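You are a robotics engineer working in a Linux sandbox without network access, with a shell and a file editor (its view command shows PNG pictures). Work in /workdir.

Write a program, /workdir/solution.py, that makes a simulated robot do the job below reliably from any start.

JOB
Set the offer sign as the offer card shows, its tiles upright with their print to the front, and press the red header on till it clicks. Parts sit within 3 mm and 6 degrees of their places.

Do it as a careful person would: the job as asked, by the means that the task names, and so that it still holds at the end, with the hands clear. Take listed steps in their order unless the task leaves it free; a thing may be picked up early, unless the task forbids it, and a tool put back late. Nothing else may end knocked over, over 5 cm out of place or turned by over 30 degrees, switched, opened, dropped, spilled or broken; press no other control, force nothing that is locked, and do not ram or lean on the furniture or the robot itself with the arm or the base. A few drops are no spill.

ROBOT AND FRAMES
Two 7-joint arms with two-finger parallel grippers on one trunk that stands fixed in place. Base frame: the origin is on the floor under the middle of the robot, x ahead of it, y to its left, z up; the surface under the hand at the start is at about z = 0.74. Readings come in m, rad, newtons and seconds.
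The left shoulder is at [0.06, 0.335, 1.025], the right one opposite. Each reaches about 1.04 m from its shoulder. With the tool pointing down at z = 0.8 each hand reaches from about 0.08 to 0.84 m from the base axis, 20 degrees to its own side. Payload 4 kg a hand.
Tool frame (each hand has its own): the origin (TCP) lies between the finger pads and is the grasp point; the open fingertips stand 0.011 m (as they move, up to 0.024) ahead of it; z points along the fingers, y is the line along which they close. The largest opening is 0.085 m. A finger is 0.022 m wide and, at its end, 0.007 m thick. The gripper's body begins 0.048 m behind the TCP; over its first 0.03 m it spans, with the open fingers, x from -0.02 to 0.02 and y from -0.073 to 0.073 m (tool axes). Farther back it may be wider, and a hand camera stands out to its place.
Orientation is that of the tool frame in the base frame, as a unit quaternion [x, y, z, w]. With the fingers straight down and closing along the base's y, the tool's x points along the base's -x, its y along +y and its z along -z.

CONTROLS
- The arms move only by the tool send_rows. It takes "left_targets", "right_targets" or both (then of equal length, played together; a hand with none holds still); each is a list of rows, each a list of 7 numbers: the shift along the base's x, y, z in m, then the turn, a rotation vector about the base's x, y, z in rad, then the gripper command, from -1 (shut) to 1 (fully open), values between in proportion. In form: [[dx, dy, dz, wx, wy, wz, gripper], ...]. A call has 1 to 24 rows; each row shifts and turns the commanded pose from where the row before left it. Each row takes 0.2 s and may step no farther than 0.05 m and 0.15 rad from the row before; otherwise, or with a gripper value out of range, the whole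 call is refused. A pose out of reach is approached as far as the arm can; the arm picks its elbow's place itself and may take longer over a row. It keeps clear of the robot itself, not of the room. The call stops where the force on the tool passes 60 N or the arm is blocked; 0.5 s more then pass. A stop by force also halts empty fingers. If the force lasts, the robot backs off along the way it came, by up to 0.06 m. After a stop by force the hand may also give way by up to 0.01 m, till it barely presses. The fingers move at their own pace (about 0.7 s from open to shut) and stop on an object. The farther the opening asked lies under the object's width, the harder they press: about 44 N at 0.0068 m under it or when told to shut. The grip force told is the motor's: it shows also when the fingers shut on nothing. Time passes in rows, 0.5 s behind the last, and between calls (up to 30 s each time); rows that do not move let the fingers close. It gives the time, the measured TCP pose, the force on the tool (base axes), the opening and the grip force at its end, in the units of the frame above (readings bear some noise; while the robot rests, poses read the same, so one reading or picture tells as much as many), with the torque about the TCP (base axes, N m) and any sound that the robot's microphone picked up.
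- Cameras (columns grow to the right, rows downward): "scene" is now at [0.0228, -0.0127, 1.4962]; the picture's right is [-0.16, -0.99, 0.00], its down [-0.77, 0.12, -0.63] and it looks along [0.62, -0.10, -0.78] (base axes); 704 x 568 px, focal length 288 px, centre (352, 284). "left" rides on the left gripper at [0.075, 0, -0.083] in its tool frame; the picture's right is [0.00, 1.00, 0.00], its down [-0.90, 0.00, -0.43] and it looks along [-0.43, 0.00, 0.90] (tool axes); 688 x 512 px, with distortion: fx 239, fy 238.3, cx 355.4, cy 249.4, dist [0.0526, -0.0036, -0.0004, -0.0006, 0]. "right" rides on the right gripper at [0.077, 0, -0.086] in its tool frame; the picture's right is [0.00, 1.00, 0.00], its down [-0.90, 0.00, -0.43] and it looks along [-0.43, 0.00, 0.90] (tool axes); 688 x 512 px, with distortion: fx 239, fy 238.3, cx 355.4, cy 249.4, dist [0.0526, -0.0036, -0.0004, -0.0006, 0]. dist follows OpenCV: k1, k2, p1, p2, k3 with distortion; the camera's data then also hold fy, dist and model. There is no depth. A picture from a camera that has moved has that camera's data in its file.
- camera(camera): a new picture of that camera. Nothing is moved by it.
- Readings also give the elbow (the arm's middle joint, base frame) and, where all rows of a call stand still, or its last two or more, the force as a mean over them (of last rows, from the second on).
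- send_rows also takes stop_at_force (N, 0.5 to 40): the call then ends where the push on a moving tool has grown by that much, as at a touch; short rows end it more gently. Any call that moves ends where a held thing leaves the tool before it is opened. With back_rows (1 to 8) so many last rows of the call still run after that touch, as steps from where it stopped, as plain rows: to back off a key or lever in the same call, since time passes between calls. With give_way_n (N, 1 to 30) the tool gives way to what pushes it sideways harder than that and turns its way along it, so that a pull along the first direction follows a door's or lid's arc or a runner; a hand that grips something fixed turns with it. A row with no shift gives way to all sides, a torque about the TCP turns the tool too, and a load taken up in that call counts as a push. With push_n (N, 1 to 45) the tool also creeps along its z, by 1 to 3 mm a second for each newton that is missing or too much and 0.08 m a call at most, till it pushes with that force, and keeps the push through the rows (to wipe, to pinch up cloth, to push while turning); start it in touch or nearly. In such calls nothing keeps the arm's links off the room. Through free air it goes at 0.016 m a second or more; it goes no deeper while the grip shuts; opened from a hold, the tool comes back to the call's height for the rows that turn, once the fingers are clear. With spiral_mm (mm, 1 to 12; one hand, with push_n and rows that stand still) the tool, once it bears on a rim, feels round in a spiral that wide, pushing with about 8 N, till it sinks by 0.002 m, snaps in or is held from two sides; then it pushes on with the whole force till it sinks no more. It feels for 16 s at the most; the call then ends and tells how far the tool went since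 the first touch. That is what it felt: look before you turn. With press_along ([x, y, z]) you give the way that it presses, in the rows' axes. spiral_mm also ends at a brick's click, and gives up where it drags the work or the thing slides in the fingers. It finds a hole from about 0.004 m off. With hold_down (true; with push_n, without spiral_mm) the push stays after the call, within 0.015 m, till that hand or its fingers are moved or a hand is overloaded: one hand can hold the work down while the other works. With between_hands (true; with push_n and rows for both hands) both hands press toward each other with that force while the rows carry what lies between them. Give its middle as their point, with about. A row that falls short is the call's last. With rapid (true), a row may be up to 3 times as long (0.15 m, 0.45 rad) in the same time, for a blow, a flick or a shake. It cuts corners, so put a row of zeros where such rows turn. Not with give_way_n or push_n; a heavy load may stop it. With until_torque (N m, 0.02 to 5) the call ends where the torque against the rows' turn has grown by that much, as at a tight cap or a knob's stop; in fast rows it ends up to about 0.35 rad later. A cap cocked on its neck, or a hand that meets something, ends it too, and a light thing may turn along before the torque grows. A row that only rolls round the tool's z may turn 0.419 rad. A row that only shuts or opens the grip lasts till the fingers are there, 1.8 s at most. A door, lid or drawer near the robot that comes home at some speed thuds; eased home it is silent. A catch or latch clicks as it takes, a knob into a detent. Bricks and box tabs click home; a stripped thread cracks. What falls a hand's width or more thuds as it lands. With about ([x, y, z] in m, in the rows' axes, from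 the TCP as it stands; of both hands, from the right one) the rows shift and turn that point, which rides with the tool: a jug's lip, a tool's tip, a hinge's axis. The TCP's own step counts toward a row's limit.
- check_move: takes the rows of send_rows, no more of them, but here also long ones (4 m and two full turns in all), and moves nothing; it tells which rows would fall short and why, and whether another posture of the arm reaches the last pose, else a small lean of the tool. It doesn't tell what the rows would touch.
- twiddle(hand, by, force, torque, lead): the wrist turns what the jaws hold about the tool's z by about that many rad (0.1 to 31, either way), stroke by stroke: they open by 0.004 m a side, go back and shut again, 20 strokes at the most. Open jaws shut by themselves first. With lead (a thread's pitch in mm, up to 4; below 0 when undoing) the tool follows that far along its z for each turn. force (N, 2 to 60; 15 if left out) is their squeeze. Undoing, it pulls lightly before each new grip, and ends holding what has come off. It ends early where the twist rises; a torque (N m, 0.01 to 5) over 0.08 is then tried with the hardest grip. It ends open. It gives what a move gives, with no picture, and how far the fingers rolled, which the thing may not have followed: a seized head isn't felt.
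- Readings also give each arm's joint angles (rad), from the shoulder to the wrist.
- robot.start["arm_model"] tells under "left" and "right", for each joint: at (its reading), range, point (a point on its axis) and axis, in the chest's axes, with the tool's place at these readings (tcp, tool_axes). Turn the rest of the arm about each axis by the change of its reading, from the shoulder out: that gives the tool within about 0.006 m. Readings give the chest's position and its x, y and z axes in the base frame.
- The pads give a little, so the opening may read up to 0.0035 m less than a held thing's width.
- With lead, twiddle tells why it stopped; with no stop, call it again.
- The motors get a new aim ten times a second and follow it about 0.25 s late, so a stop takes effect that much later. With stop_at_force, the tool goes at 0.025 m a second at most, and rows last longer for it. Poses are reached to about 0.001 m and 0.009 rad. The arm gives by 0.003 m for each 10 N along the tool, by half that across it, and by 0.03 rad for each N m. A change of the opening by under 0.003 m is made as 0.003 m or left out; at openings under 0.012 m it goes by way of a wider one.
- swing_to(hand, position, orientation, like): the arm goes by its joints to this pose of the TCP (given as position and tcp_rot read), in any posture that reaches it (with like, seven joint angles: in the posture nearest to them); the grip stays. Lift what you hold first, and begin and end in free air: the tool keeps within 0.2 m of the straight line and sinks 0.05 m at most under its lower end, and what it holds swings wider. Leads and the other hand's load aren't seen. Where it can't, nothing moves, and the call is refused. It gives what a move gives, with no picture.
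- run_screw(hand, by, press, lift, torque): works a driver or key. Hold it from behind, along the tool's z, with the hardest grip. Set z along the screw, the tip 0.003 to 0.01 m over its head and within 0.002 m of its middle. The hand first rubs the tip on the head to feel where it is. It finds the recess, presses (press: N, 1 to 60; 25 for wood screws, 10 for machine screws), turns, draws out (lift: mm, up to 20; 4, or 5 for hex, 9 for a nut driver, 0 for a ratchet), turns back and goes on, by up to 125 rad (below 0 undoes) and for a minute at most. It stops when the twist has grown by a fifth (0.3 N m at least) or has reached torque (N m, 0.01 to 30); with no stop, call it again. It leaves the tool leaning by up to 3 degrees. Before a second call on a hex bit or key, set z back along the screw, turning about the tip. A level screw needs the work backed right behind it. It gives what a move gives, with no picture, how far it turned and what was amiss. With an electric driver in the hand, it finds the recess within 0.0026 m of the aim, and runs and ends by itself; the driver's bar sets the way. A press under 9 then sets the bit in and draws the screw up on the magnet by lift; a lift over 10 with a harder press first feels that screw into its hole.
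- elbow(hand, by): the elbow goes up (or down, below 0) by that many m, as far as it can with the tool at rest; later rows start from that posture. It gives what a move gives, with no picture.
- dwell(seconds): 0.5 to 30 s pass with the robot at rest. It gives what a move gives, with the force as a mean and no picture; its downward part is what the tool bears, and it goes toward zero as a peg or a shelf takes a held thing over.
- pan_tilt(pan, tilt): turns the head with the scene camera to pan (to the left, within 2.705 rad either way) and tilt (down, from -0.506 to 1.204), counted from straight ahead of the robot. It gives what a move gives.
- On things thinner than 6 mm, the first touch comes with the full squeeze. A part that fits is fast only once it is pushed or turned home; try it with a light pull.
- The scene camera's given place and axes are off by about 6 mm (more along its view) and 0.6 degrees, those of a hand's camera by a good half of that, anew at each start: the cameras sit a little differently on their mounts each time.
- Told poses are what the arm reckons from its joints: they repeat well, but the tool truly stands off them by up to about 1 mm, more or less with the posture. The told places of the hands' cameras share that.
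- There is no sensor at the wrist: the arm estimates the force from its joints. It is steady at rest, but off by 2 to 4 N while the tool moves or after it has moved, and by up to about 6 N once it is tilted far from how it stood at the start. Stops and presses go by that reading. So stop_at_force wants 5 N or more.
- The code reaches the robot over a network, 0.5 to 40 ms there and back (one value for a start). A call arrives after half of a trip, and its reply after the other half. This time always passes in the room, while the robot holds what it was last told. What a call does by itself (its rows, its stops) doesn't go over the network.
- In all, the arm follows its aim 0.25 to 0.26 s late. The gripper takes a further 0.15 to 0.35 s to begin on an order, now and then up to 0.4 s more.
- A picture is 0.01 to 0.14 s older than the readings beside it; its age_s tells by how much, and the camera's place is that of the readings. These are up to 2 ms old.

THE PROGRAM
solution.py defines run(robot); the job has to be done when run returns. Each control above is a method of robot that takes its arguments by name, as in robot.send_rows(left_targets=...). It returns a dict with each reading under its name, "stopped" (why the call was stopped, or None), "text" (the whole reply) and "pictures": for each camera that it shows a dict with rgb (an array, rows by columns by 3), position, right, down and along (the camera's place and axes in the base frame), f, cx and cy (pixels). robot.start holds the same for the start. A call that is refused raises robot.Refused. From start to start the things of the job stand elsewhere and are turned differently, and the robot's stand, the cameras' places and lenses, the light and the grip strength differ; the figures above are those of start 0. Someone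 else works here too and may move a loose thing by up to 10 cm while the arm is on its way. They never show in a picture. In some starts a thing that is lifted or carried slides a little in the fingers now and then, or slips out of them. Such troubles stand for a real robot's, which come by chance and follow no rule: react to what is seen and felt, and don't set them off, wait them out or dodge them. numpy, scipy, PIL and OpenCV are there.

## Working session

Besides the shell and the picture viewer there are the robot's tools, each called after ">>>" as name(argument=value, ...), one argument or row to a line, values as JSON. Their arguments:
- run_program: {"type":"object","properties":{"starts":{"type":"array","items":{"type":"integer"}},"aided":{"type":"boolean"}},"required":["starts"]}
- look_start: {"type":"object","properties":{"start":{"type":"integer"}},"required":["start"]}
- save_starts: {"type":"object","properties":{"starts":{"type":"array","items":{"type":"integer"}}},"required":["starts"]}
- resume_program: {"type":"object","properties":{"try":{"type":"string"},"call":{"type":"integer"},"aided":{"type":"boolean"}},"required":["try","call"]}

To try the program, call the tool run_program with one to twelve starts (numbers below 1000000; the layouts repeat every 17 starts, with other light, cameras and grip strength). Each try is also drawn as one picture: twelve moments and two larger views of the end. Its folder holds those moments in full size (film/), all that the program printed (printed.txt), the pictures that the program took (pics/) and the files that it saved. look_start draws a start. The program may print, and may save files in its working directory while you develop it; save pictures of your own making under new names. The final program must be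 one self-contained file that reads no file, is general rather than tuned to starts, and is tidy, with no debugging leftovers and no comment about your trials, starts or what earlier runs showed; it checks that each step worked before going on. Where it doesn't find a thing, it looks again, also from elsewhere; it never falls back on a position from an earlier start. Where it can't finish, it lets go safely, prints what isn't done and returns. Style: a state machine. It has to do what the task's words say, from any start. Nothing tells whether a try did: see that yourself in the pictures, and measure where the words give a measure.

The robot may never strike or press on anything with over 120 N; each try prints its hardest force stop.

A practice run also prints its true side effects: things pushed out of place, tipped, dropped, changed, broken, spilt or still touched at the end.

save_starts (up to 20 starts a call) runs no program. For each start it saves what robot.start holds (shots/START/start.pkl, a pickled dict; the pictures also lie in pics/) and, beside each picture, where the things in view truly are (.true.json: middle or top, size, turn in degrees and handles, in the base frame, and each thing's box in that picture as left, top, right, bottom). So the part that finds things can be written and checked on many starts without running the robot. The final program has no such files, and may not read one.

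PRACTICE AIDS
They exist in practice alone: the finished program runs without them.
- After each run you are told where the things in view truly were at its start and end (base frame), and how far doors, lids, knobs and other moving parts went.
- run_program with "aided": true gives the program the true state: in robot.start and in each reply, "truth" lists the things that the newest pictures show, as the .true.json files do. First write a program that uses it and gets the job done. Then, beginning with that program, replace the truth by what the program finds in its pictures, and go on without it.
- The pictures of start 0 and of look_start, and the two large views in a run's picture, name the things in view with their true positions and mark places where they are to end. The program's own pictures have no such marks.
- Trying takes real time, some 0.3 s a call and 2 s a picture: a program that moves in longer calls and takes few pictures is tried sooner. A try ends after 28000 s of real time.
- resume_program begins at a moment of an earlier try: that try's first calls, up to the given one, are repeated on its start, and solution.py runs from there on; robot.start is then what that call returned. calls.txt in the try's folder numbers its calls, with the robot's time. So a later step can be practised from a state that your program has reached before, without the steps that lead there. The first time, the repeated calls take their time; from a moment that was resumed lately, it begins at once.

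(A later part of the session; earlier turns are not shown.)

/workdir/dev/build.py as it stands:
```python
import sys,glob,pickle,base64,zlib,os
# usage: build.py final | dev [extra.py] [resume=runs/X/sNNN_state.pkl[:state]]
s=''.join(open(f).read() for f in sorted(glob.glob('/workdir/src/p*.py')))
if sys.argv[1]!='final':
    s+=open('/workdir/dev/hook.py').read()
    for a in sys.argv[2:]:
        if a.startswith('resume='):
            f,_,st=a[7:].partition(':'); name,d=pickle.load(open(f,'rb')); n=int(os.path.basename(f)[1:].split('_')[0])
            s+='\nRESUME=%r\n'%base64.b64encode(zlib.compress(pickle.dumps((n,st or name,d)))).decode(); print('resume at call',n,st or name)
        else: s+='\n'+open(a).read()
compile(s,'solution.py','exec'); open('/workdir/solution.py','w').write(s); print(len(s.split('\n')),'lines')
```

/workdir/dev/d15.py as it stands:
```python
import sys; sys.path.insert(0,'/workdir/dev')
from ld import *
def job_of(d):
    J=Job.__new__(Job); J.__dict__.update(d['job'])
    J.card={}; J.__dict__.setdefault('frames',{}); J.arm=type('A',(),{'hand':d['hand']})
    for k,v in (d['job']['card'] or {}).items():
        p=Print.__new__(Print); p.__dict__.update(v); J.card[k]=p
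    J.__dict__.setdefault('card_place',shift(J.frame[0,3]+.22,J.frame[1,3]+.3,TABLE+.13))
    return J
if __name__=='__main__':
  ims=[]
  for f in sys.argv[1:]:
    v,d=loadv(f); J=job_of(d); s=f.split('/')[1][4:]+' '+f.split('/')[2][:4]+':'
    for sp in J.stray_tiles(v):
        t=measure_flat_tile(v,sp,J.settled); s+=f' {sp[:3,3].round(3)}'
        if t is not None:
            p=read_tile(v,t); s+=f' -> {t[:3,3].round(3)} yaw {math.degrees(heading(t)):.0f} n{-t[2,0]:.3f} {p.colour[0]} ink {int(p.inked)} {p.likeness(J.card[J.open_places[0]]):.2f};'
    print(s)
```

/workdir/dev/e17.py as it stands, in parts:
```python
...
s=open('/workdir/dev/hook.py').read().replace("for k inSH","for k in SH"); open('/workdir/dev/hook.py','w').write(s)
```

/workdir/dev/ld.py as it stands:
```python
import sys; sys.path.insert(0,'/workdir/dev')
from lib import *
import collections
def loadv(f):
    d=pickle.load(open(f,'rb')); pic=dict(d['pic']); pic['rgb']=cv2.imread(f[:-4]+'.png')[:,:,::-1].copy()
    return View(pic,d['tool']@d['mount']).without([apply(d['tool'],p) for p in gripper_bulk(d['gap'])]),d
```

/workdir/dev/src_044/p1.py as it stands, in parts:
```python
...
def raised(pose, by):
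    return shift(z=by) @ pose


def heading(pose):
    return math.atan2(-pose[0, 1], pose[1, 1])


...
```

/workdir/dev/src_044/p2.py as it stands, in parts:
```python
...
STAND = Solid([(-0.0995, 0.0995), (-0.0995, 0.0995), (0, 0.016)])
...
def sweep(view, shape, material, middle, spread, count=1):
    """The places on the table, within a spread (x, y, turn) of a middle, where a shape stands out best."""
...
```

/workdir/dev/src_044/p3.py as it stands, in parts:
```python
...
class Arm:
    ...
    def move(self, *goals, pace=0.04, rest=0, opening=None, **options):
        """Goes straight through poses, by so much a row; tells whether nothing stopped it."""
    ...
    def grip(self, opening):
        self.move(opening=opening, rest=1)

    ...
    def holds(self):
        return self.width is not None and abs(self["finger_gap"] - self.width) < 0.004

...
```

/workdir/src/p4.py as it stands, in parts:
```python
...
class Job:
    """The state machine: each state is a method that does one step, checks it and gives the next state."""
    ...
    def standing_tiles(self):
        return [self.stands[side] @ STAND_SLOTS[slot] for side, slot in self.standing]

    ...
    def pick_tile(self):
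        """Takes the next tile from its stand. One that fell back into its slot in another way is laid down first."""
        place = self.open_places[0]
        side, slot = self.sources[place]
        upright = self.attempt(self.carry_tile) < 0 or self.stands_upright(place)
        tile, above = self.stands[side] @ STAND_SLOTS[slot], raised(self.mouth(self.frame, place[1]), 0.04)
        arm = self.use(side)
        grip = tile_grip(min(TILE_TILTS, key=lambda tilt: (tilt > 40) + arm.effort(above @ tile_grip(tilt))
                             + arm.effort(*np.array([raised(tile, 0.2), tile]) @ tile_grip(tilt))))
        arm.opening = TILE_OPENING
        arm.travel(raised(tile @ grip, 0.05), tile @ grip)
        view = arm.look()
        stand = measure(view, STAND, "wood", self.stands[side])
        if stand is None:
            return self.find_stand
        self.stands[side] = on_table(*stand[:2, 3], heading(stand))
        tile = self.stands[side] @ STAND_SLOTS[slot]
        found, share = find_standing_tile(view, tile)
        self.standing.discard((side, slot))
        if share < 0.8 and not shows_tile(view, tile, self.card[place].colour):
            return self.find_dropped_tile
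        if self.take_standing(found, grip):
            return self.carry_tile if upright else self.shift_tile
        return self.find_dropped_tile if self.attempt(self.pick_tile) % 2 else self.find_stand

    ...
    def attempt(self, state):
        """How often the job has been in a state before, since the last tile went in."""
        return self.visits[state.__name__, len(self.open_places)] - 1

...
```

```bash
cd /workdir; grep -E "^STATE|dropped \[" runs/044_start52/log.txt | sed -E 's/STATE ([a-z_]+) after call ([0-9]+).*open ([0-9]+)/\1@\2(\3)/; s/_dropped_tile/_dr/; s/_tile//; s/ +/ /g' | tr '\n' ' ' | cut -c1-3000; echo; echo; tail -5 runs/044_start52/printed.txt | cut -c1-900; ls runs/044_start52 | grep -v -E "^[sv][0-9]" | head -20; echo; grep -E "^STATE|dropped \[" runs/045_start52/log.txt | sed -E 's/STATE ([a-z_]+) after call ([0-9]+).*open ([0-9]+)/\1@\2(\3)/; s/_dropped_tile/_dr/; s/_tile//; s/ +/ /g' | tr '\n' ' ' | cut -c1-5000
```

```text
calibrate@0(12) survey@4(12) read_offer@8(12) reads@13(12) pick@29(12) carry@37(12) insert@40(12) check@46(12) pick@48(11) carry@58(11) insert@60(11) check@66(11) pick@68(10) carry@77(10) insert@80(10) check@96(10) pick@98(9) carry@108(9) recover@110(9) check@113(9) pick@115(9) find_dr@119(9)  dropped [0.5808 0.2491 0.777 ] [-0.85 0.53 0. ] True False pick_dr@142(9) drag@142(9) find_dr@150(9)  dropped [0.6349 0.3568 0.744 ] [ 0. -0. -1.] False False pick_dr@185(9) turn@193(9) shift@210(9) find_dr@216(9)  dropped [0.4205 0.0206 0.744 ] [ 0. -0. 1.] True True pick_dr@233(9) carry@241(9) insert@246(9) check@252(9) pick@256(8) carry@266(8) recover@268(8) check@271(8) pick@273(8) find_dr@277(8)  dropped [ 0.5017 -0.3708 0.744 ] [-0. -0. 1.] True True pick_dr@296(8) carry@304(8) insert@308(8) check@314(8) pick@318(7) carry@328(7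) insert@330(7) check@336(7) pick@338(6) carry@345(6) recover@347(6) check@350(6) pick@352(6) find_dr@355(6)  dropped [ 0.5394 -0.2669 0.7518] [-0.2 0.29 0.93] True True pick_dr@395(6) carry@403(6) insert@408(6) check@422(6) pick@426(5) carry@434(5) insert@437(5) check@443(5) pick@445(4) carry@454(4) recover@456(4) check@458(4) pick@460(4) carry@467(4) insert@469(4) check@499(4) pick@501(3) carry@510(3) insert@513(3) check@519(3) pick@521(2) carry@529(2) insert@531(2) check@537(2) pick@539(1) carry@548(1) insert@550(1) check@556(1) find_header@558(0) pick_header@567(0) set_header@575(0) check_header@584(0) press_header@588(0) check_header@598(0) 


The sign is set and the header is on.
t 1078.5 calls 603 elb 0.362 cpu 53 #85 insert_tile: the force on; #89 insert_tile: the force on; #109 carry_tile: thud; DROP3; #110 REC; pick; drag; pick; turn; shift; pick; #243 refused; #267 carry_tile: thud; DROP4; #268 REC; pick; #346 carry_tile: thud; DROP6; #347 REC; pick; #405 refused; #413 insert_tile: the force on; #417 insert_tile: the force on; DROP8; #456 REC; #474 insert_tile: the force on; #478 insert_tile: the force on; #482 insert_tile: the force on; #488 insert_tile: the force on; #492 insert_tile: the force on; #596 press_header: snap
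calls.txt
film
film.png
log.txt
pics
printed.txt
solution.py

pick@461(4) shift@473(4) find_dr@480(4)  dropped [0.415 0.0201 0.744 ] [-0. -0. 1.] True True pick_dr@495(4) carry@503(4) insert@507(4) check@521(4) pick@525(4) find_dr@532(4)  dropped [ 0.5838 -0.3069 0.779 ] [-0.93 -0.37 -0. ] False False pick_dr@613(4) shift@621(4) find_dr@628(4)  dropped [ 0.6632 -0.2733 0.779 ] [-0.93 -0.37 -0. ] False False pick_dr@695(4) shift@703(4) find_dr@710(4)  dropped [ 0.6173 -0.4898 0.7602] [-0.92 -0.35 -0.16] True False pick_dr@801(4) shift@809(4) find_dr@816(4)  dropped [0.4221 0.0188 0.7626] [-0.14 -0.14 0.98] True True pick_dr@833(4) carry@841(4) insert@846(4) shift@888(4) recover@893(4) recover@898(4) recover@903(4) check@913(4) pick@915(4) find_dr@922(4)  dropped [0.3504 0.0209 0.744 ] [-0. -0. 1.] True True pick_dr@937(4) carry@947(4) insert@951(4) check@957(4) pick@961(3) find_dr@965(3)  dropped [0.4311 0.0215 0.744 ] [-0. 0. 1.] True True pick_dr@986(3) carry@994(3) insert@999(3) shift@1027(3) find_dr@1034(3)  dropped [0.4219 0.0195 0.744 ] [0. 0. 1.] True True pick_dr@1049(3) carry@1057(3) insert@1062(3) shift@1104(3) find_dr@1111(3)  dropped [0.4216 0.0201 0.744 ] [0. 0. 1.] True True pick_dr@1126(3) carry@1134(3) insert@1138(3) shift@1188(3) find_dr@1195(3)  dropped [0.4222 0.0204 0.744 ] [ 0. 0. -1.] False False pick_dr@1210(3) turn@1218(3) shift@1235(3) find_dr@1241(3)  dropped [0.4226 0.0198 0.744 ] [ 0. 0. -1.] False False pick_dr@1258(3) turn@1266(3) shift@1284(3) find_dr@1290(3)  dropped [0.4225 0.0201 0.744 ] [ 0. -0. 1.] True True pick_dr@1308(3) carry@1316(3) insert@1320(3) shift@1380(3) find_dr@1387(3)  dropped [0.4165 0.0196 0.744 ] [0. 0. 1.] True True pick_dr@1402(3) carry@1410(3) insert@1414(3) shift@1478(3) find_dr@1485(3)  dropped [0.4218 0.0201 0.744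 ] [ 0. 0. -1.] False False pick_dr@1500(3) turn@1508(3) shift@1525(3) find_dr@1531(3)  dropped [0.4223 0.0205 0.744 ] [-0. 0. -1.] False False pick_dr@1548(3) turn@1556(3) shift@1573(3) find_dr@1579(3)  dropped [0.4224 0.0211 0.744 ] [ 0. -0. 1.] True True pick_dr@1596(3) carry@1604(3) insert@1608(3) shift@1680(3) find_dr@1687(3) 
```

View /workdir/runs/045_start52/film.png

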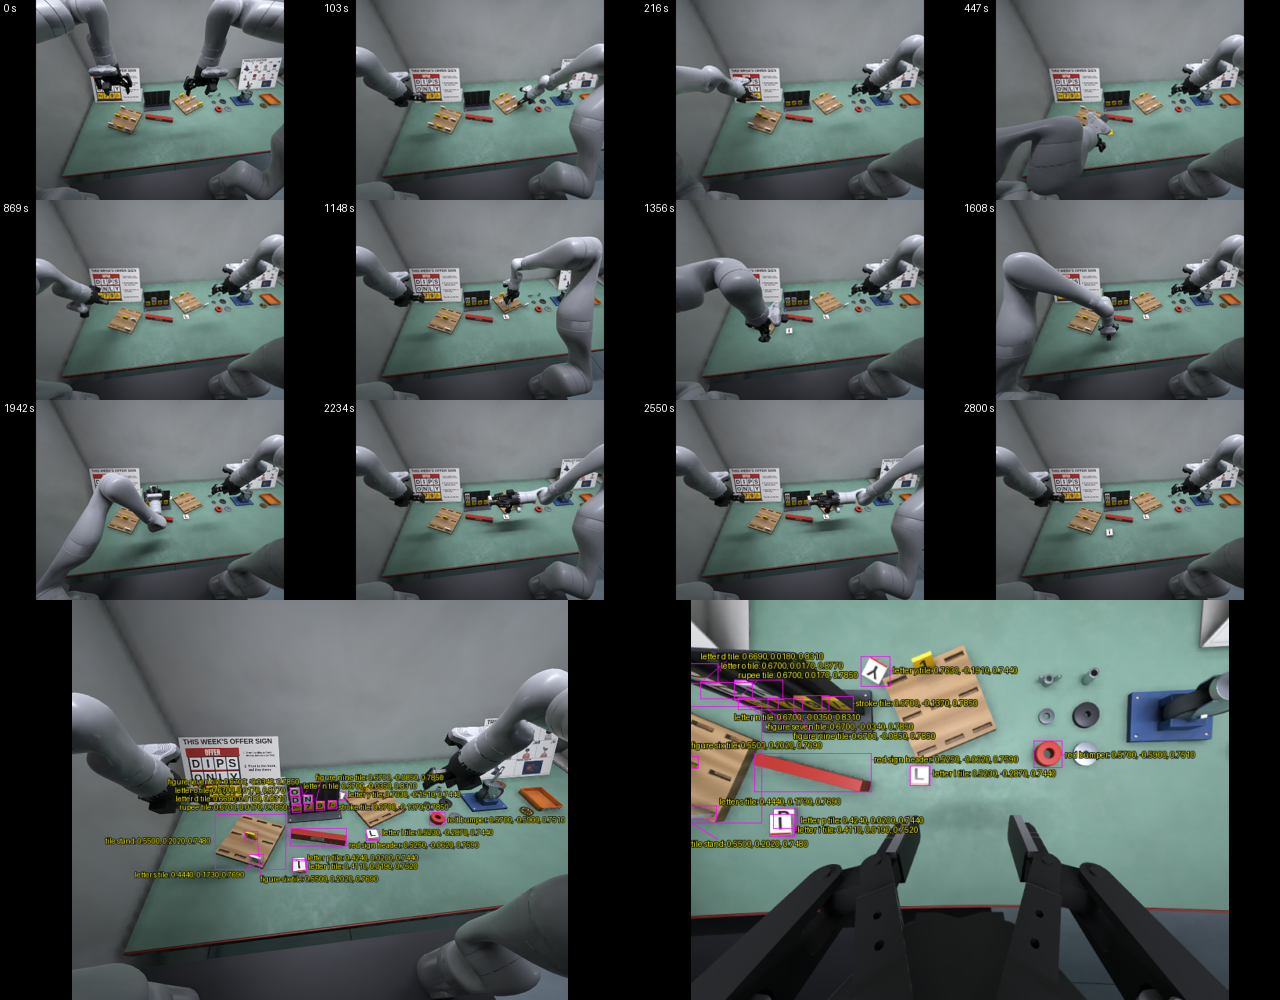

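```bash
cd /workdir && ls runs/045_start52/v*.png | head -60 | xargs -n1 basename | tr '\n' ' '; python3 - <<'E'
import cv2,glob,sys
sys.path.insert(0,'dev')
import numpy as np
fs=[sorted(glob.glob('runs/044_start52/v45[6-9]_*.png'))[0]]+sorted(glob.glob('runs/045_start52/v4[6]*_*.png'))[:2]+sorted(glob.glob('runs/045_start52/v52*_check*.png'))[:1]
print(fs)
ims=[cv2.imread(f) for f in fs]
cv2.imwrite('pics/a.png',np.vstack([np.hstack(ims[:2]),np.hstack(ims[2:4])]))
E
```

```text
v1000_insert_tile_l.png v1002_insert_tile_l.png v1006_insert_tile_l.png v1010_insert_tile_l.png v1014_insert_tile_l.png v1018_insert_tile_l.png v1022_insert_tile_l.png v1024_insert_tile_l.png v1038_find_dropped_tile_l.png v1042_find_dropped_tile_l.png v1045_find_dropped_tile_l.png v1049_find_dropped_tile_l.png v1053_pick_dropped_tile_l.png v1055_pick_dropped_tile_l.png v1063_insert_tile_l.png v1065_insert_tile_l.png v1069_insert_tile_l.png v1073_insert_tile_l.png v1077_insert_tile_l.png v1081_insert_tile_l.png v1083_insert_tile_l.png v1087_insert_tile_l.png v1089_insert_tile_l.png v1093_insert_tile_l.png v1095_insert_tile_l.png v1099_insert_tile_l.png v1101_insert_tile_l.png v1115_find_dropped_tile_l.png v1119_find_dropped_tile_l.png v1122_find_dropped_tile_l.png v1126_find_dropped_tile_l.png v1130_pick_dropped_tile_l.png v1132_pick_dropped_tile_l.png v1139_insert_tile_l.png v1141_insert_tile_l.png v1145_insert_tile_l.png v1149_insert_tile_l.png v1153_insert_tile_l.png v1157_insert_tile_l.png v1161_insert_tile_l.png v1163_insert_tile_l.png v1167_insert_tile_l.png v1169_insert_tile_l.png v1173_insert_tile_l.png v1175_insert_tile_l.png v1179_insert_tile_l.png v1183_insert_tile_l.png v1185_insert_tile_l.png v1199_find_dropped_tile_l.png v1203_find_dropped_tile_l.png v1206_find_dropped_tile_l.png v1210_find_dropped_tile_l.png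 v1214_pick_dropped_tile_l.png v1216_pick_dropped_tile_l.png v1226_turn_tile_r.png v1228_turn_tile_r.png v1247_find_dropped_tile_l.png v1251_find_dropped_tile_l.png v1254_find_dropped_tile_l.png v1258_find_dropped_tile_l.png Traceback (most recent call last):
  File "<stdin>", line 4, in <module>
IndexError: list index out of range
```

View /workdir/pics/a.png

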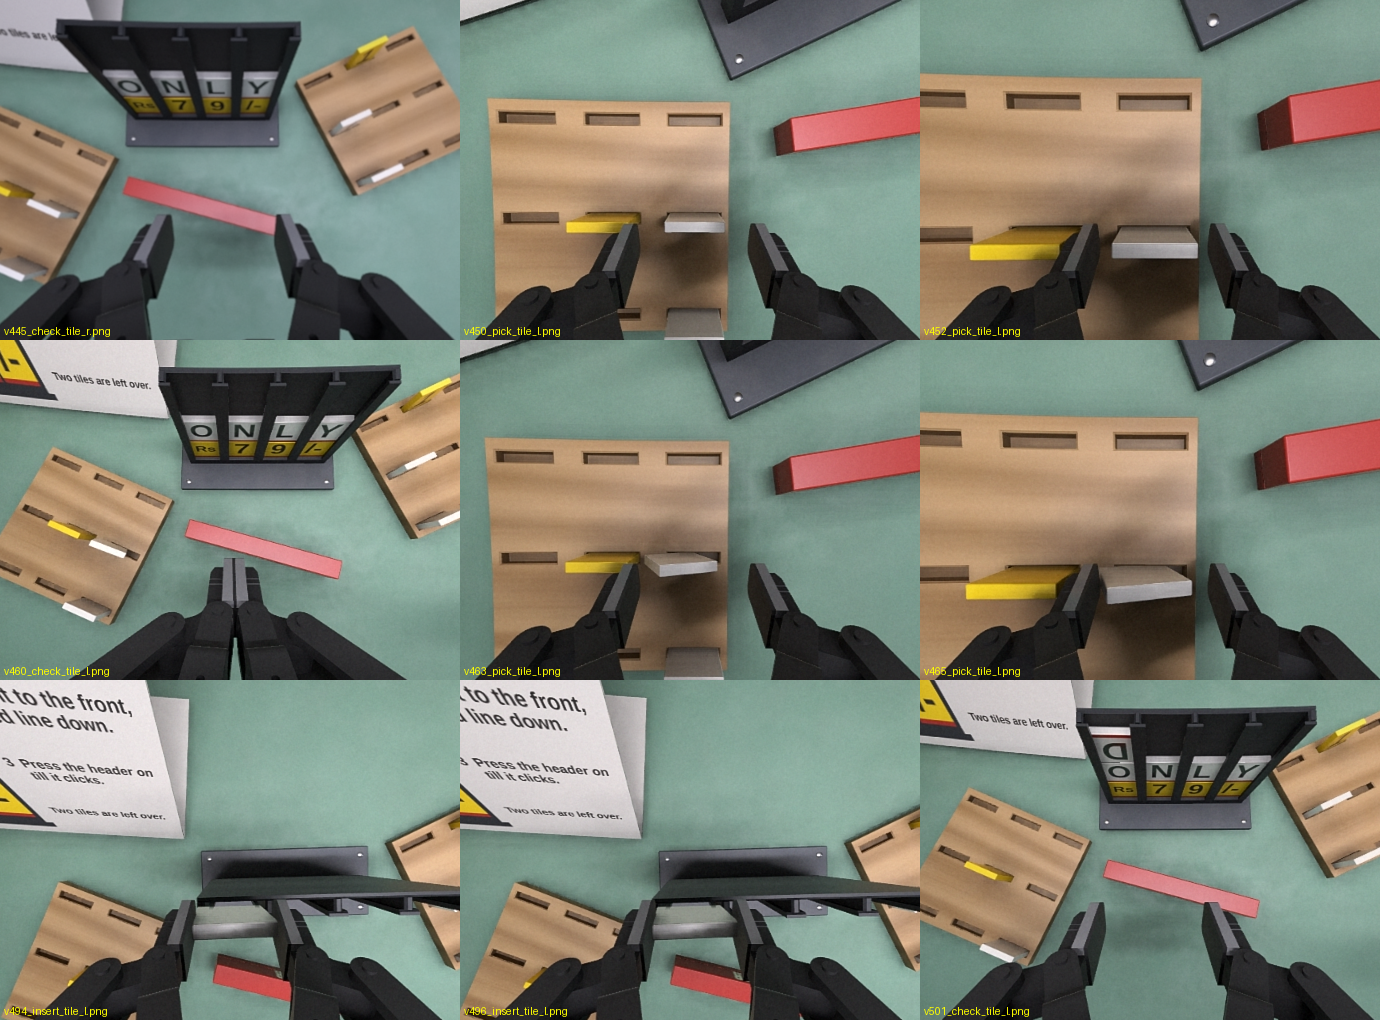

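```bash
cd /workdir && python3 - <<'E'
import cv2,glob,sys,os
import numpy as np
fs=sorted(glob.glob('runs/045_start52/v*.png'),key=lambda f:int(os.path.basename(f)[1:].split('_')[0]))
print([os.path.basename(f) for f in fs[:45]])
pick=[fs[0],fs[1]]+[f for f in fs if 'check_tile' in f][:1]+[f for f in fs if 590<int(os.path.basename(f)[1:].split('_')[0])<=613][:3]
ims=[]
for f in pick:
    im=cv2.resize(cv2.imread(f),None,fx=.7,fy=.7,interpolation=cv2.INTER_AREA); cv2.putText(im,os.path.basename(f),(4,350),0,.5,(0,255,255),1); ims.append(im)
cv2.imwrite('pics/a.png',np.vstack([np.hstack(ims[:3]),np.hstack(ims[3:6])]))
E
```

```text
['v465_pick_tile_l.png', 'v469_pick_tile_l.png', 'v471_pick_tile_l.png', 'v484_find_dropped_tile_l.png', 'v488_find_dropped_tile_l.png', 'v491_find_dropped_tile_l.png', 'v495_find_dropped_tile_l.png', 'v499_pick_dropped_tile_l.png', 'v501_pick_dropped_tile_l.png', 'v508_insert_tile_l.png', 'v510_insert_tile_l.png', 'v514_insert_tile_l.png', 'v518_insert_tile_l.png', 'v525_check_tile_l.png', 'v528_pick_tile_l.png', 'v532_pick_tile_l.png', 'v536_find_dropped_tile_l.png', 'v539_find_dropped_tile_l.png', 'v543_find_dropped_tile_l.png', 'v546_find_dropped_tile_l.png', 'v550_find_dropped_tile_l.png', 'v556_find_dropped_tile_r.png', 'v559_find_dropped_tile_r.png', 'v563_find_dropped_tile_r.png', 'v567_find_dropped_tile_r.png', 'v573_find_dropped_tile_l.png', 'v577_find_dropped_tile_l.png', 'v581_find_dropped_tile_l.png', 'v585_find_dropped_tile_l.png', 'v589_find_dropped_tile_l.png', 'v595_find_dropped_tile_r.png', 'v598_find_dropped_tile_r.png', 'v602_find_dropped_tile_r.png', 'v606_find_dropped_tile_r.png', 'v610_find_dropped_tile_r.png', 'v613_find_dropped_tile_r.png', 'v617_pick_dropped_tile_r.png', 'v619_pick_dropped_tile_r.png', 'v634_find_dropped_tile_l.png',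 'v638_find_dropped_tile_l.png', 'v641_find_dropped_tile_l.png', 'v645_find_dropped_tile_l.png', 'v649_find_dropped_tile_l.png', 'v652_find_dropped_tile_l.png', 'v656_find_dropped_tile_l.png']
```

View /workdir/pics/a.png

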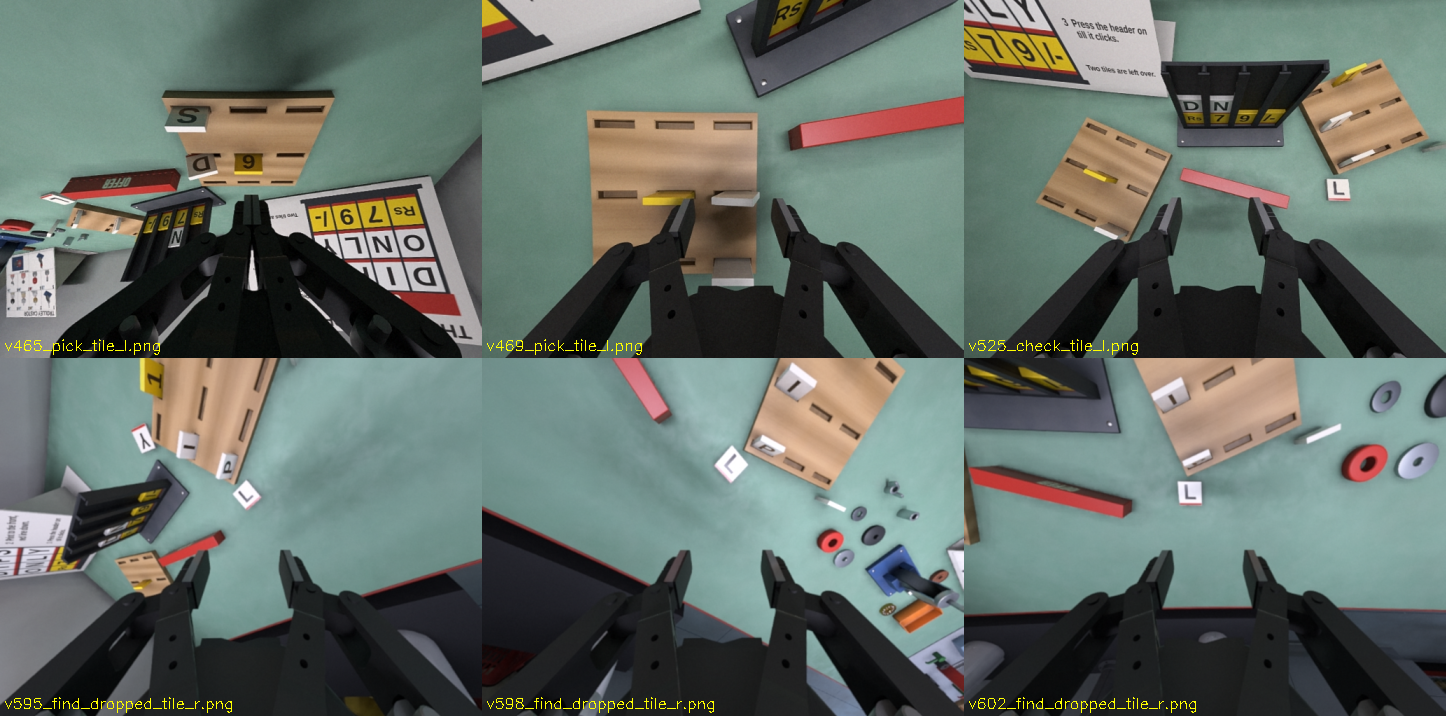

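```bash
cd /workdir && grep -l "STATE find_stand" runs/*/log.txt | tr '\n' ' '; echo; ls runs/*/log.txt | wc -l; python3 - <<'E'
import glob,pickle,os,re
import numpy as np
np.set_printoptions(precision=3,suppress=True)
# largest change of a stand's or the header's believed place over each logged run
for r in sorted(glob.glob('runs/0*_start*')):
    fs=sorted(glob.glob(r+'/s*_*.pkl'),key=lambda f:int(os.path.basename(f)[1:].split('_')[0]))
    P={'left':[],'right':[],'h':[]}
    for f in fs:
        try: n,d=pickle.load(open(f,'rb'))
        except Exception as e: continue
        if not d.get('sources'): continue
        for h in ('left','right'):
            if h in d['stands']: P[h].append(d['stands'][h][:2,3])
        if d.get('header') is not None and n in('pick_tile','pick_header') and (n=='pick_tile' or not any(os.path.basename(g).endswith('set_header.pkl') for g in fs[:fs.index(f)])): P['h'].append(d['header'][:2,3])
    m={k:(np.linalg.norm(np.array(v)-v[0],axis=1).max() if v else 0) for k,v in P.items()}
    if max(m['left'],m['right'])>.006 or m['h']>.04: print(r,{k:round(float(x),3) for k,x in m.items()})
E
```

```text
runs/010_start2/log.txt runs/010_start4/log.txt runs/019_start1/log.txt runs/019_start2/log.txt runs/021_start0/log.txt runs/021_start1/log.txt runs/021_start4/log.txt runs/022_start42/log.txt runs/031_start38/log.txt runs/031_start42/log.txt runs/032_start34/log.txt runs/034_start41/log.txt runs/034_start45/log.txt runs/034_start46/log.txt runs/034_start47/log.txt runs/042_start59/log.txt runs/043_start57/log.txt 
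102Traceback (most recent call last):
  File "<stdin>", line 6, in <module>
  File "<stdin>", line 6, in <lambda>
ValueError: invalid literal for int() with base 10: 'tand'
```

```bash
cd /workdir && python3 - <<'E'
import sys; sys.path.insert(0,'dev')
from d15 import *
v,d=loadv('runs/045_start52/v602_find_dropped_tile_r.pkl'); J=job_of(d)
print(J.standing, J.stands['right'][:3,3], math.degrees(heading(J.stands['right'])))
for t in J.standing_tiles(): print(t[:3,3])
for g in sweep(v,STAND,'wood',J.stands['right'],(.06,.06,.3)): print('seen',g[:3,3],math.degrees(heading(g)))
E
grep -n "force on\|blocked" runs/045_start52/calls.txt | head; sed -n 1,3p runs/045_start52/calls.txt | cut -c1-200
```

```text
{('left', 4), ('right', 7), ('right', 0), ('right', 3), ('left', 2)} [ 0.6738 -0.3384  0.74  ] 25.030118636578
[0.5496 0.2024 0.769 ]
[ 0.7508 -0.3024  0.769 ]
[ 0.5671 -0.3109  0.769 ]
[ 0.6441 -0.275   0.769 ]
[0.4436 0.1728 0.769 ]
seen [ 0.6821 -0.3403  0.74  ] 21.990028296897467
1 8.6 s swing_to
2 9.6 s send_rows
3 17.5 s swing_to
```

```bash
cd /workdir && python3 - <<'E'
import glob,pickle,os,re
import numpy as np
np.set_printoptions(precision=3,suppress=True)
n_runs=0
for r in sorted(glob.glob('runs/0*_start*')):
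    fs=sorted(glob.glob(r+'/s[0-9]*_*.pkl'),key=lambda f:int(os.path.basename(f)[1:].split('_')[0]))
    P={'left':[],'right':[],'h':[]}; seen_set=False
    for f in fs:
        try: n,d=pickle.load(open(f,'rb'))
        except Exception as e: continue
        if not d.get('sources'): continue
        seen_set|=n=='set_header'
        for h in ('left','right'):
            if h in d['stands']: P[h].append(d['stands'][h][:2,3])
        if d.get('header') is not None and n in('pick_tile','pick_header') and not seen_set: P['h'].append(d['header'][:2,3])
    n_runs+=bool(P['left'])
    m={k:(np.linalg.norm(np.array(v)-v[0],axis=1).max() if v else 0) for k,v in P.items()}
    if max(m['left'],m['right'])>.006 or m['h']>.04: print(r,{k:round(float(x),3) for k,x in m.items()})
print(n_runs)
E
```

```text
runs/016_start20 {'left': 0.003, 'right': 0.003, 'h': 0.061}
runs/022_start39 {'left': 0.001, 'right': 0.001, 'h': 0.102}
runs/022_start42 {'left': 0.02, 'right': 0.002, 'h': 0.068}
runs/022_start44 {'left': 0.001, 'right': 0.001, 'h': 0.077}
runs/031_start38 {'left': 0.01, 'right': 0.002, 'h': 0.001}
runs/031_start42 {'left': 0.017, 'right': 0.161, 'h': 0.01}
runs/032_start39 {'left': 0.006, 'right': 0.001, 'h': 0.054}
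runs/033_start43 {'left': 0.001, 'right': 0.001, 'h': 0.063}
runs/036_start56 {'left': 0.0, 'right': 0.0, 'h': 0.056}
runs/045_start52 {'left': 0.0, 'right': 0.007, 'h': 0.012}
92
```

```bash
cd /workdir && cat > dev/x11.py <<'E'
import random
_carry=Job.carry_tile
def carry_tile(self):
    n=12-len(self.open_places); seed=int(self.frame[0,3]*1e7)
    if self.attempt(self.carry_tile)>0 or n not in random.Random(seed).sample(range(12),4) or not self.arm.holds(): return _carry(self)
    arm=self.arm; rng=random.Random(seed+n)
    arm.move(raised(arm.aim,rng.uniform(-.015,.02)),pace=.01)
    arm.move(opening=.07,rest=3); arm.move(raised(arm.aim,.05)); arm.grip(0)
    self.robot.notes.append(f'DROP{n}')
    return self.recover
carry_tile.__name__='carry_tile'; Job.carry_tile=carry_tile
_su=Job.stands_upright
def su(self,place):
    r=_su(self,place); self.robot.notes.append(f'up={int(r)}'); return r
Job.stands_upright=su
E
python3 dev/build.py dev dev/x11.py
```

```text
1832 lines
```

>>> run_program(
  starts=[55,60,64],
)

```text
start 55: the program ran to its end; ended at 884 s after 505 calls; force stops 0; side effects: none; picture: runs/046_start55/film.png
truly, at the start (base frame, m): letter n tile middle [0.581, 0.329, 0.769], turned -98.0 degrees; figure seven tile middle [0.571, 0.26, 0.769], turned -98.0 degrees; letter s tile middle [0.562, 0.19, 0.769], turned -98.0 degrees; stroke tile middle [0.665, 0.317, 0.769], turned -98.0 degrees; letter d tile middle [0.646, 0.178, 0.769], turned -98.0 degrees; letter l tile middle [0.749, 0.305, 0.769], turned -98.0 degrees; letter p tile middle [0.593, -0.232, 0.769], turned -81.0 degrees; letter y tile middle [0.604, -0.301, 0.769], turned -81.0 degrees; rupee tile middle [0.614, -0.37, 0.769], turned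 -81.0 degrees; letter i tile middle [0.677, -0.219, 0.769], turned -81.0 degrees; figure nine tile middle [0.688, -0.288, 0.769], turned -81.0 degrees; letter o tile middle [0.698, -0.357, 0.769], turned -81.0 degrees; red sign header middle [0.493, -0.023, 0.759], turned -125.0 degrees
truly, at the end (base frame, m): letter n tile middle [0.67, 0.015, 0.831], turned -90.0 degrees; figure seven tile middle [0.67, 0.016, 0.785], turned -90.0 degrees; letter s tile middle [0.67, -0.087, 0.877], turned -91.0 degrees; stroke tile middle [0.67, -0.087, 0.785], turned -89.0 degrees; letter d tile middle [0.67, 0.066, 0.877], turned -90.0 degrees; letter l tile middle [0.67, -0.035, 0.831], turned -90.0 degrees; letter p tile middle [0.67, -0.035, 0.877], turned -91.0 degrees; letter y tile middle [0.67, -0.087, 0.831], turned -90.0 degrees; rupee tile middle [0.67, 0.066, 0.785], turned -90.0 degrees; letter i tile middle [0.67, 0.015, 0.877], turned -90.0 degrees; figure nine tile middle [0.67, -0.035, 0.785], turned -90.0 degrees; letter o tile middle [0.67, 0.067, 0.831], turned -90.0 degrees; red sign header middle [0.67, -0.01, 0.925], turned -90.0 degrees; figure six tile middle [0.656, 0.248, 0.769], turned -98.0 degrees; red bumper middle [0.57, -0.54, 0.751], turned -90.0 degrees; tile stand middle [0.656, 0.248, 0.748], turned -98.0 degrees
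The sign is set and the header is on.
t 884.0 calls 505 elb 0.3348 cpu 24 DROP2; #82 REC; up=1; DROP4; #144 REC; up=1; DROP8; #246 REC; up=1; DROP9; #288 REC; up=0; pick; shift; pick; #394 insert_tile: the force on; #398 insert_tile: the force on; #469 set_header: the force on; #473 set_header: the force on; #477 set_header: the force on; #481 set_header: the force on; #498 press_header: snap

start 60: the program ran to its end; ended at 716 s after 402 calls; force stops 0; side effects: none; picture: runs/046_start60/film.png
truly, at the start (base frame, m): letter n tile middle [0.599, 0.282, 0.769], turned -113.0 degrees; figure seven tile middle [0.571, 0.218, 0.769], turned -113.0 degrees; letter s tile middle [0.544, 0.154, 0.769], turned -113.0 degrees; stroke tile middle [0.677, 0.249, 0.769], turned -113.0 degrees; letter d tile middle [0.622, 0.12, 0.769], turned -113.0 degrees; letter l tile middle [0.755, 0.215, 0.769], turned -113.0 degrees; letter p tile middle [0.58, -0.28, 0.769], turned -107.0 degrees; letter y tile middle [0.56, -0.347, 0.769], turned -107.0 degrees; rupee tile middle [0.54, -0.414, 0.769], turned -107.0 degrees; letter i tile middle [0.662, -0.305, 0.769], turned -107.0 degrees; figure nine tile middle [0.642, -0.372, 0.769], turned -107.0 degrees; letter o tile middle [0.622, -0.439, 0.769], turned -107.0 degrees; red sign header middle [0.557, -0.079, 0.759], turned -72.0 degrees
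truly, at the end (base frame, m): letter n tile middle [0.72, -0.084, 0.831], turned -90.0 degrees; figure seven tile middle [0.72, -0.084, 0.785], turned -90.0 degrees; letter s tile middle [0.72, -0.187, 0.877], turned -90.0 degrees; stroke tile middle [0.72, -0.187, 0.785], turned -90.0 degrees; letter d tile middle [0.719, -0.033, 0.877], turned -90.0 degrees; letter l tile middle [0.721, -0.136, 0.831], turned -90.0 degrees; letter p tile middle [0.72, -0.135, 0.877], turned -90.0 degrees; letter y tile middle [0.72, -0.186, 0.831], turned -90.0 degrees; rupee tile middle [0.72, -0.034, 0.785], turned -90.0 degrees; letter i tile middle [0.72, -0.084, 0.877], turned -90.0 degrees; figure nine tile middle [0.721, -0.136, 0.785], turned -90.0 degrees; letter o tile middle [0.72, -0.033, 0.831], turned -90.0 degrees; red sign header middle [0.72, -0.11, 0.925], turned -90.0 degrees; figure six tile middle [0.649, 0.184, 0.769], turned -113.0 degrees; tile stand middle [0.649, 0.184, 0.748], turned -113.0 degrees; tile stand middle [0.642, -0.372, 0.748], turned -107.0 degrees
The sign is set and the header is on.
t 716.4 calls 402 elb 0.308 cpu 19 DROP2; #81 REC; up=1; DROP6; #181 REC; up=1; DROP8; #241 REC; up=1; DROP10; #299 REC; up=1; #323 insert_tile: the force on; #395 press_header: snap

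start 64: the program ran to its end; ended at 1162 s after 622 calls; force stops 0; side effects: none; picture: runs/046_start64/film.png
truly, at the start (base frame, m): letter n tile middle [0.427, 0.291, 0.769], turned -77.0 degrees; figure seven tile middle [0.443, 0.223, 0.769], turned -77.0 degrees; letter s tile middle [0.459, 0.155, 0.769], turned -77.0 degrees; stroke tile middle [0.51, 0.311, 0.769], turned -77.0 degrees; letter d tile middle [0.542, 0.175, 0.769], turned -77.0 degrees; letter l tile middle [0.592, 0.33, 0.769], turned -77.0 degrees; letter p tile middle [0.548, -0.186, 0.769], turned -107.0 degrees; letter y tile middle [0.528, -0.253, 0.769], turned -107.0 degrees; rupee tile middle [0.508, -0.32, 0.769], turned -107.0 degrees; letter i tile middle [0.629, -0.211, 0.769], turned -107.0 degrees; figure nine tile middle [0.609, -0.278, 0.769], turned -107.0 degrees; letter o tile middle [0.589, -0.345, 0.769], turned -107.0 degrees; red sign header middle [0.508, -0.032, 0.753], turned -136.0 degrees; figure six tile middle [0.526, 0.243, 0.769], turned -77.0 degrees; tile stand middle [0.526, 0.243, 0.748], turned -77.0 degrees
truly, at the end (base frame, m): letter n tile middle [0.67, 0.016, 0.831], turned -90.0 degrees; figure seven tile middle [0.67, 0.016, 0.785], turned -90.0 degrees; letter s tile middle [0.67, -0.086, 0.877], turned -89.0 degrees; stroke tile middle [0.67, -0.086, 0.785], turned -90.0 degrees; letter d tile middle [0.669, 0.067, 0.877], turned -90.0 degrees; letter l tile middle [0.67, -0.036, 0.831], turned -90.0 degrees; letter p tile middle [0.67, -0.035, 0.877], turned -90.0 degrees; letter y tile middle [0.67, -0.086, 0.831], turned -90.0 degrees; rupee tile middle [0.67, 0.067, 0.785], turned -90.0 degrees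; letter i tile middle [0.67, 0.016, 0.877], turned -90.0 degrees; figure nine tile middle [0.67, -0.035, 0.785], turned -90.0 degrees; letter o tile middle [0.67, 0.068, 0.831], turned -90.0 degrees; red sign header middle [0.67, -0.01, 0.925], turned 90.0 degrees; figure six tile middle [0.526, 0.243, 0.769], turned -77.0 degrees; tile stand middle [0.526, 0.243, 0.748], turned -77.0 degrees; tile stand middle [0.609, -0.277, 0.748], turned -107.0 degrees
The sign is set and the header is on.
t 1161.6 calls 621 elb 0.3921 cpu 68 DROP0; #39 REC; up=1; DROP2; #99 REC; up=1; DROP3; #141 REC; up=0; pick; pick; drag; pick; pick; drag; pick; shift; pick; #348 refused; #491 insert_tile: the force on; #495 insert_tile: the force on; DROP11; #516 REC; up=1; #586 set_header: the force on; #590 set_header: the force on; #594 set_header: the force on; #614 press_header: snap
```

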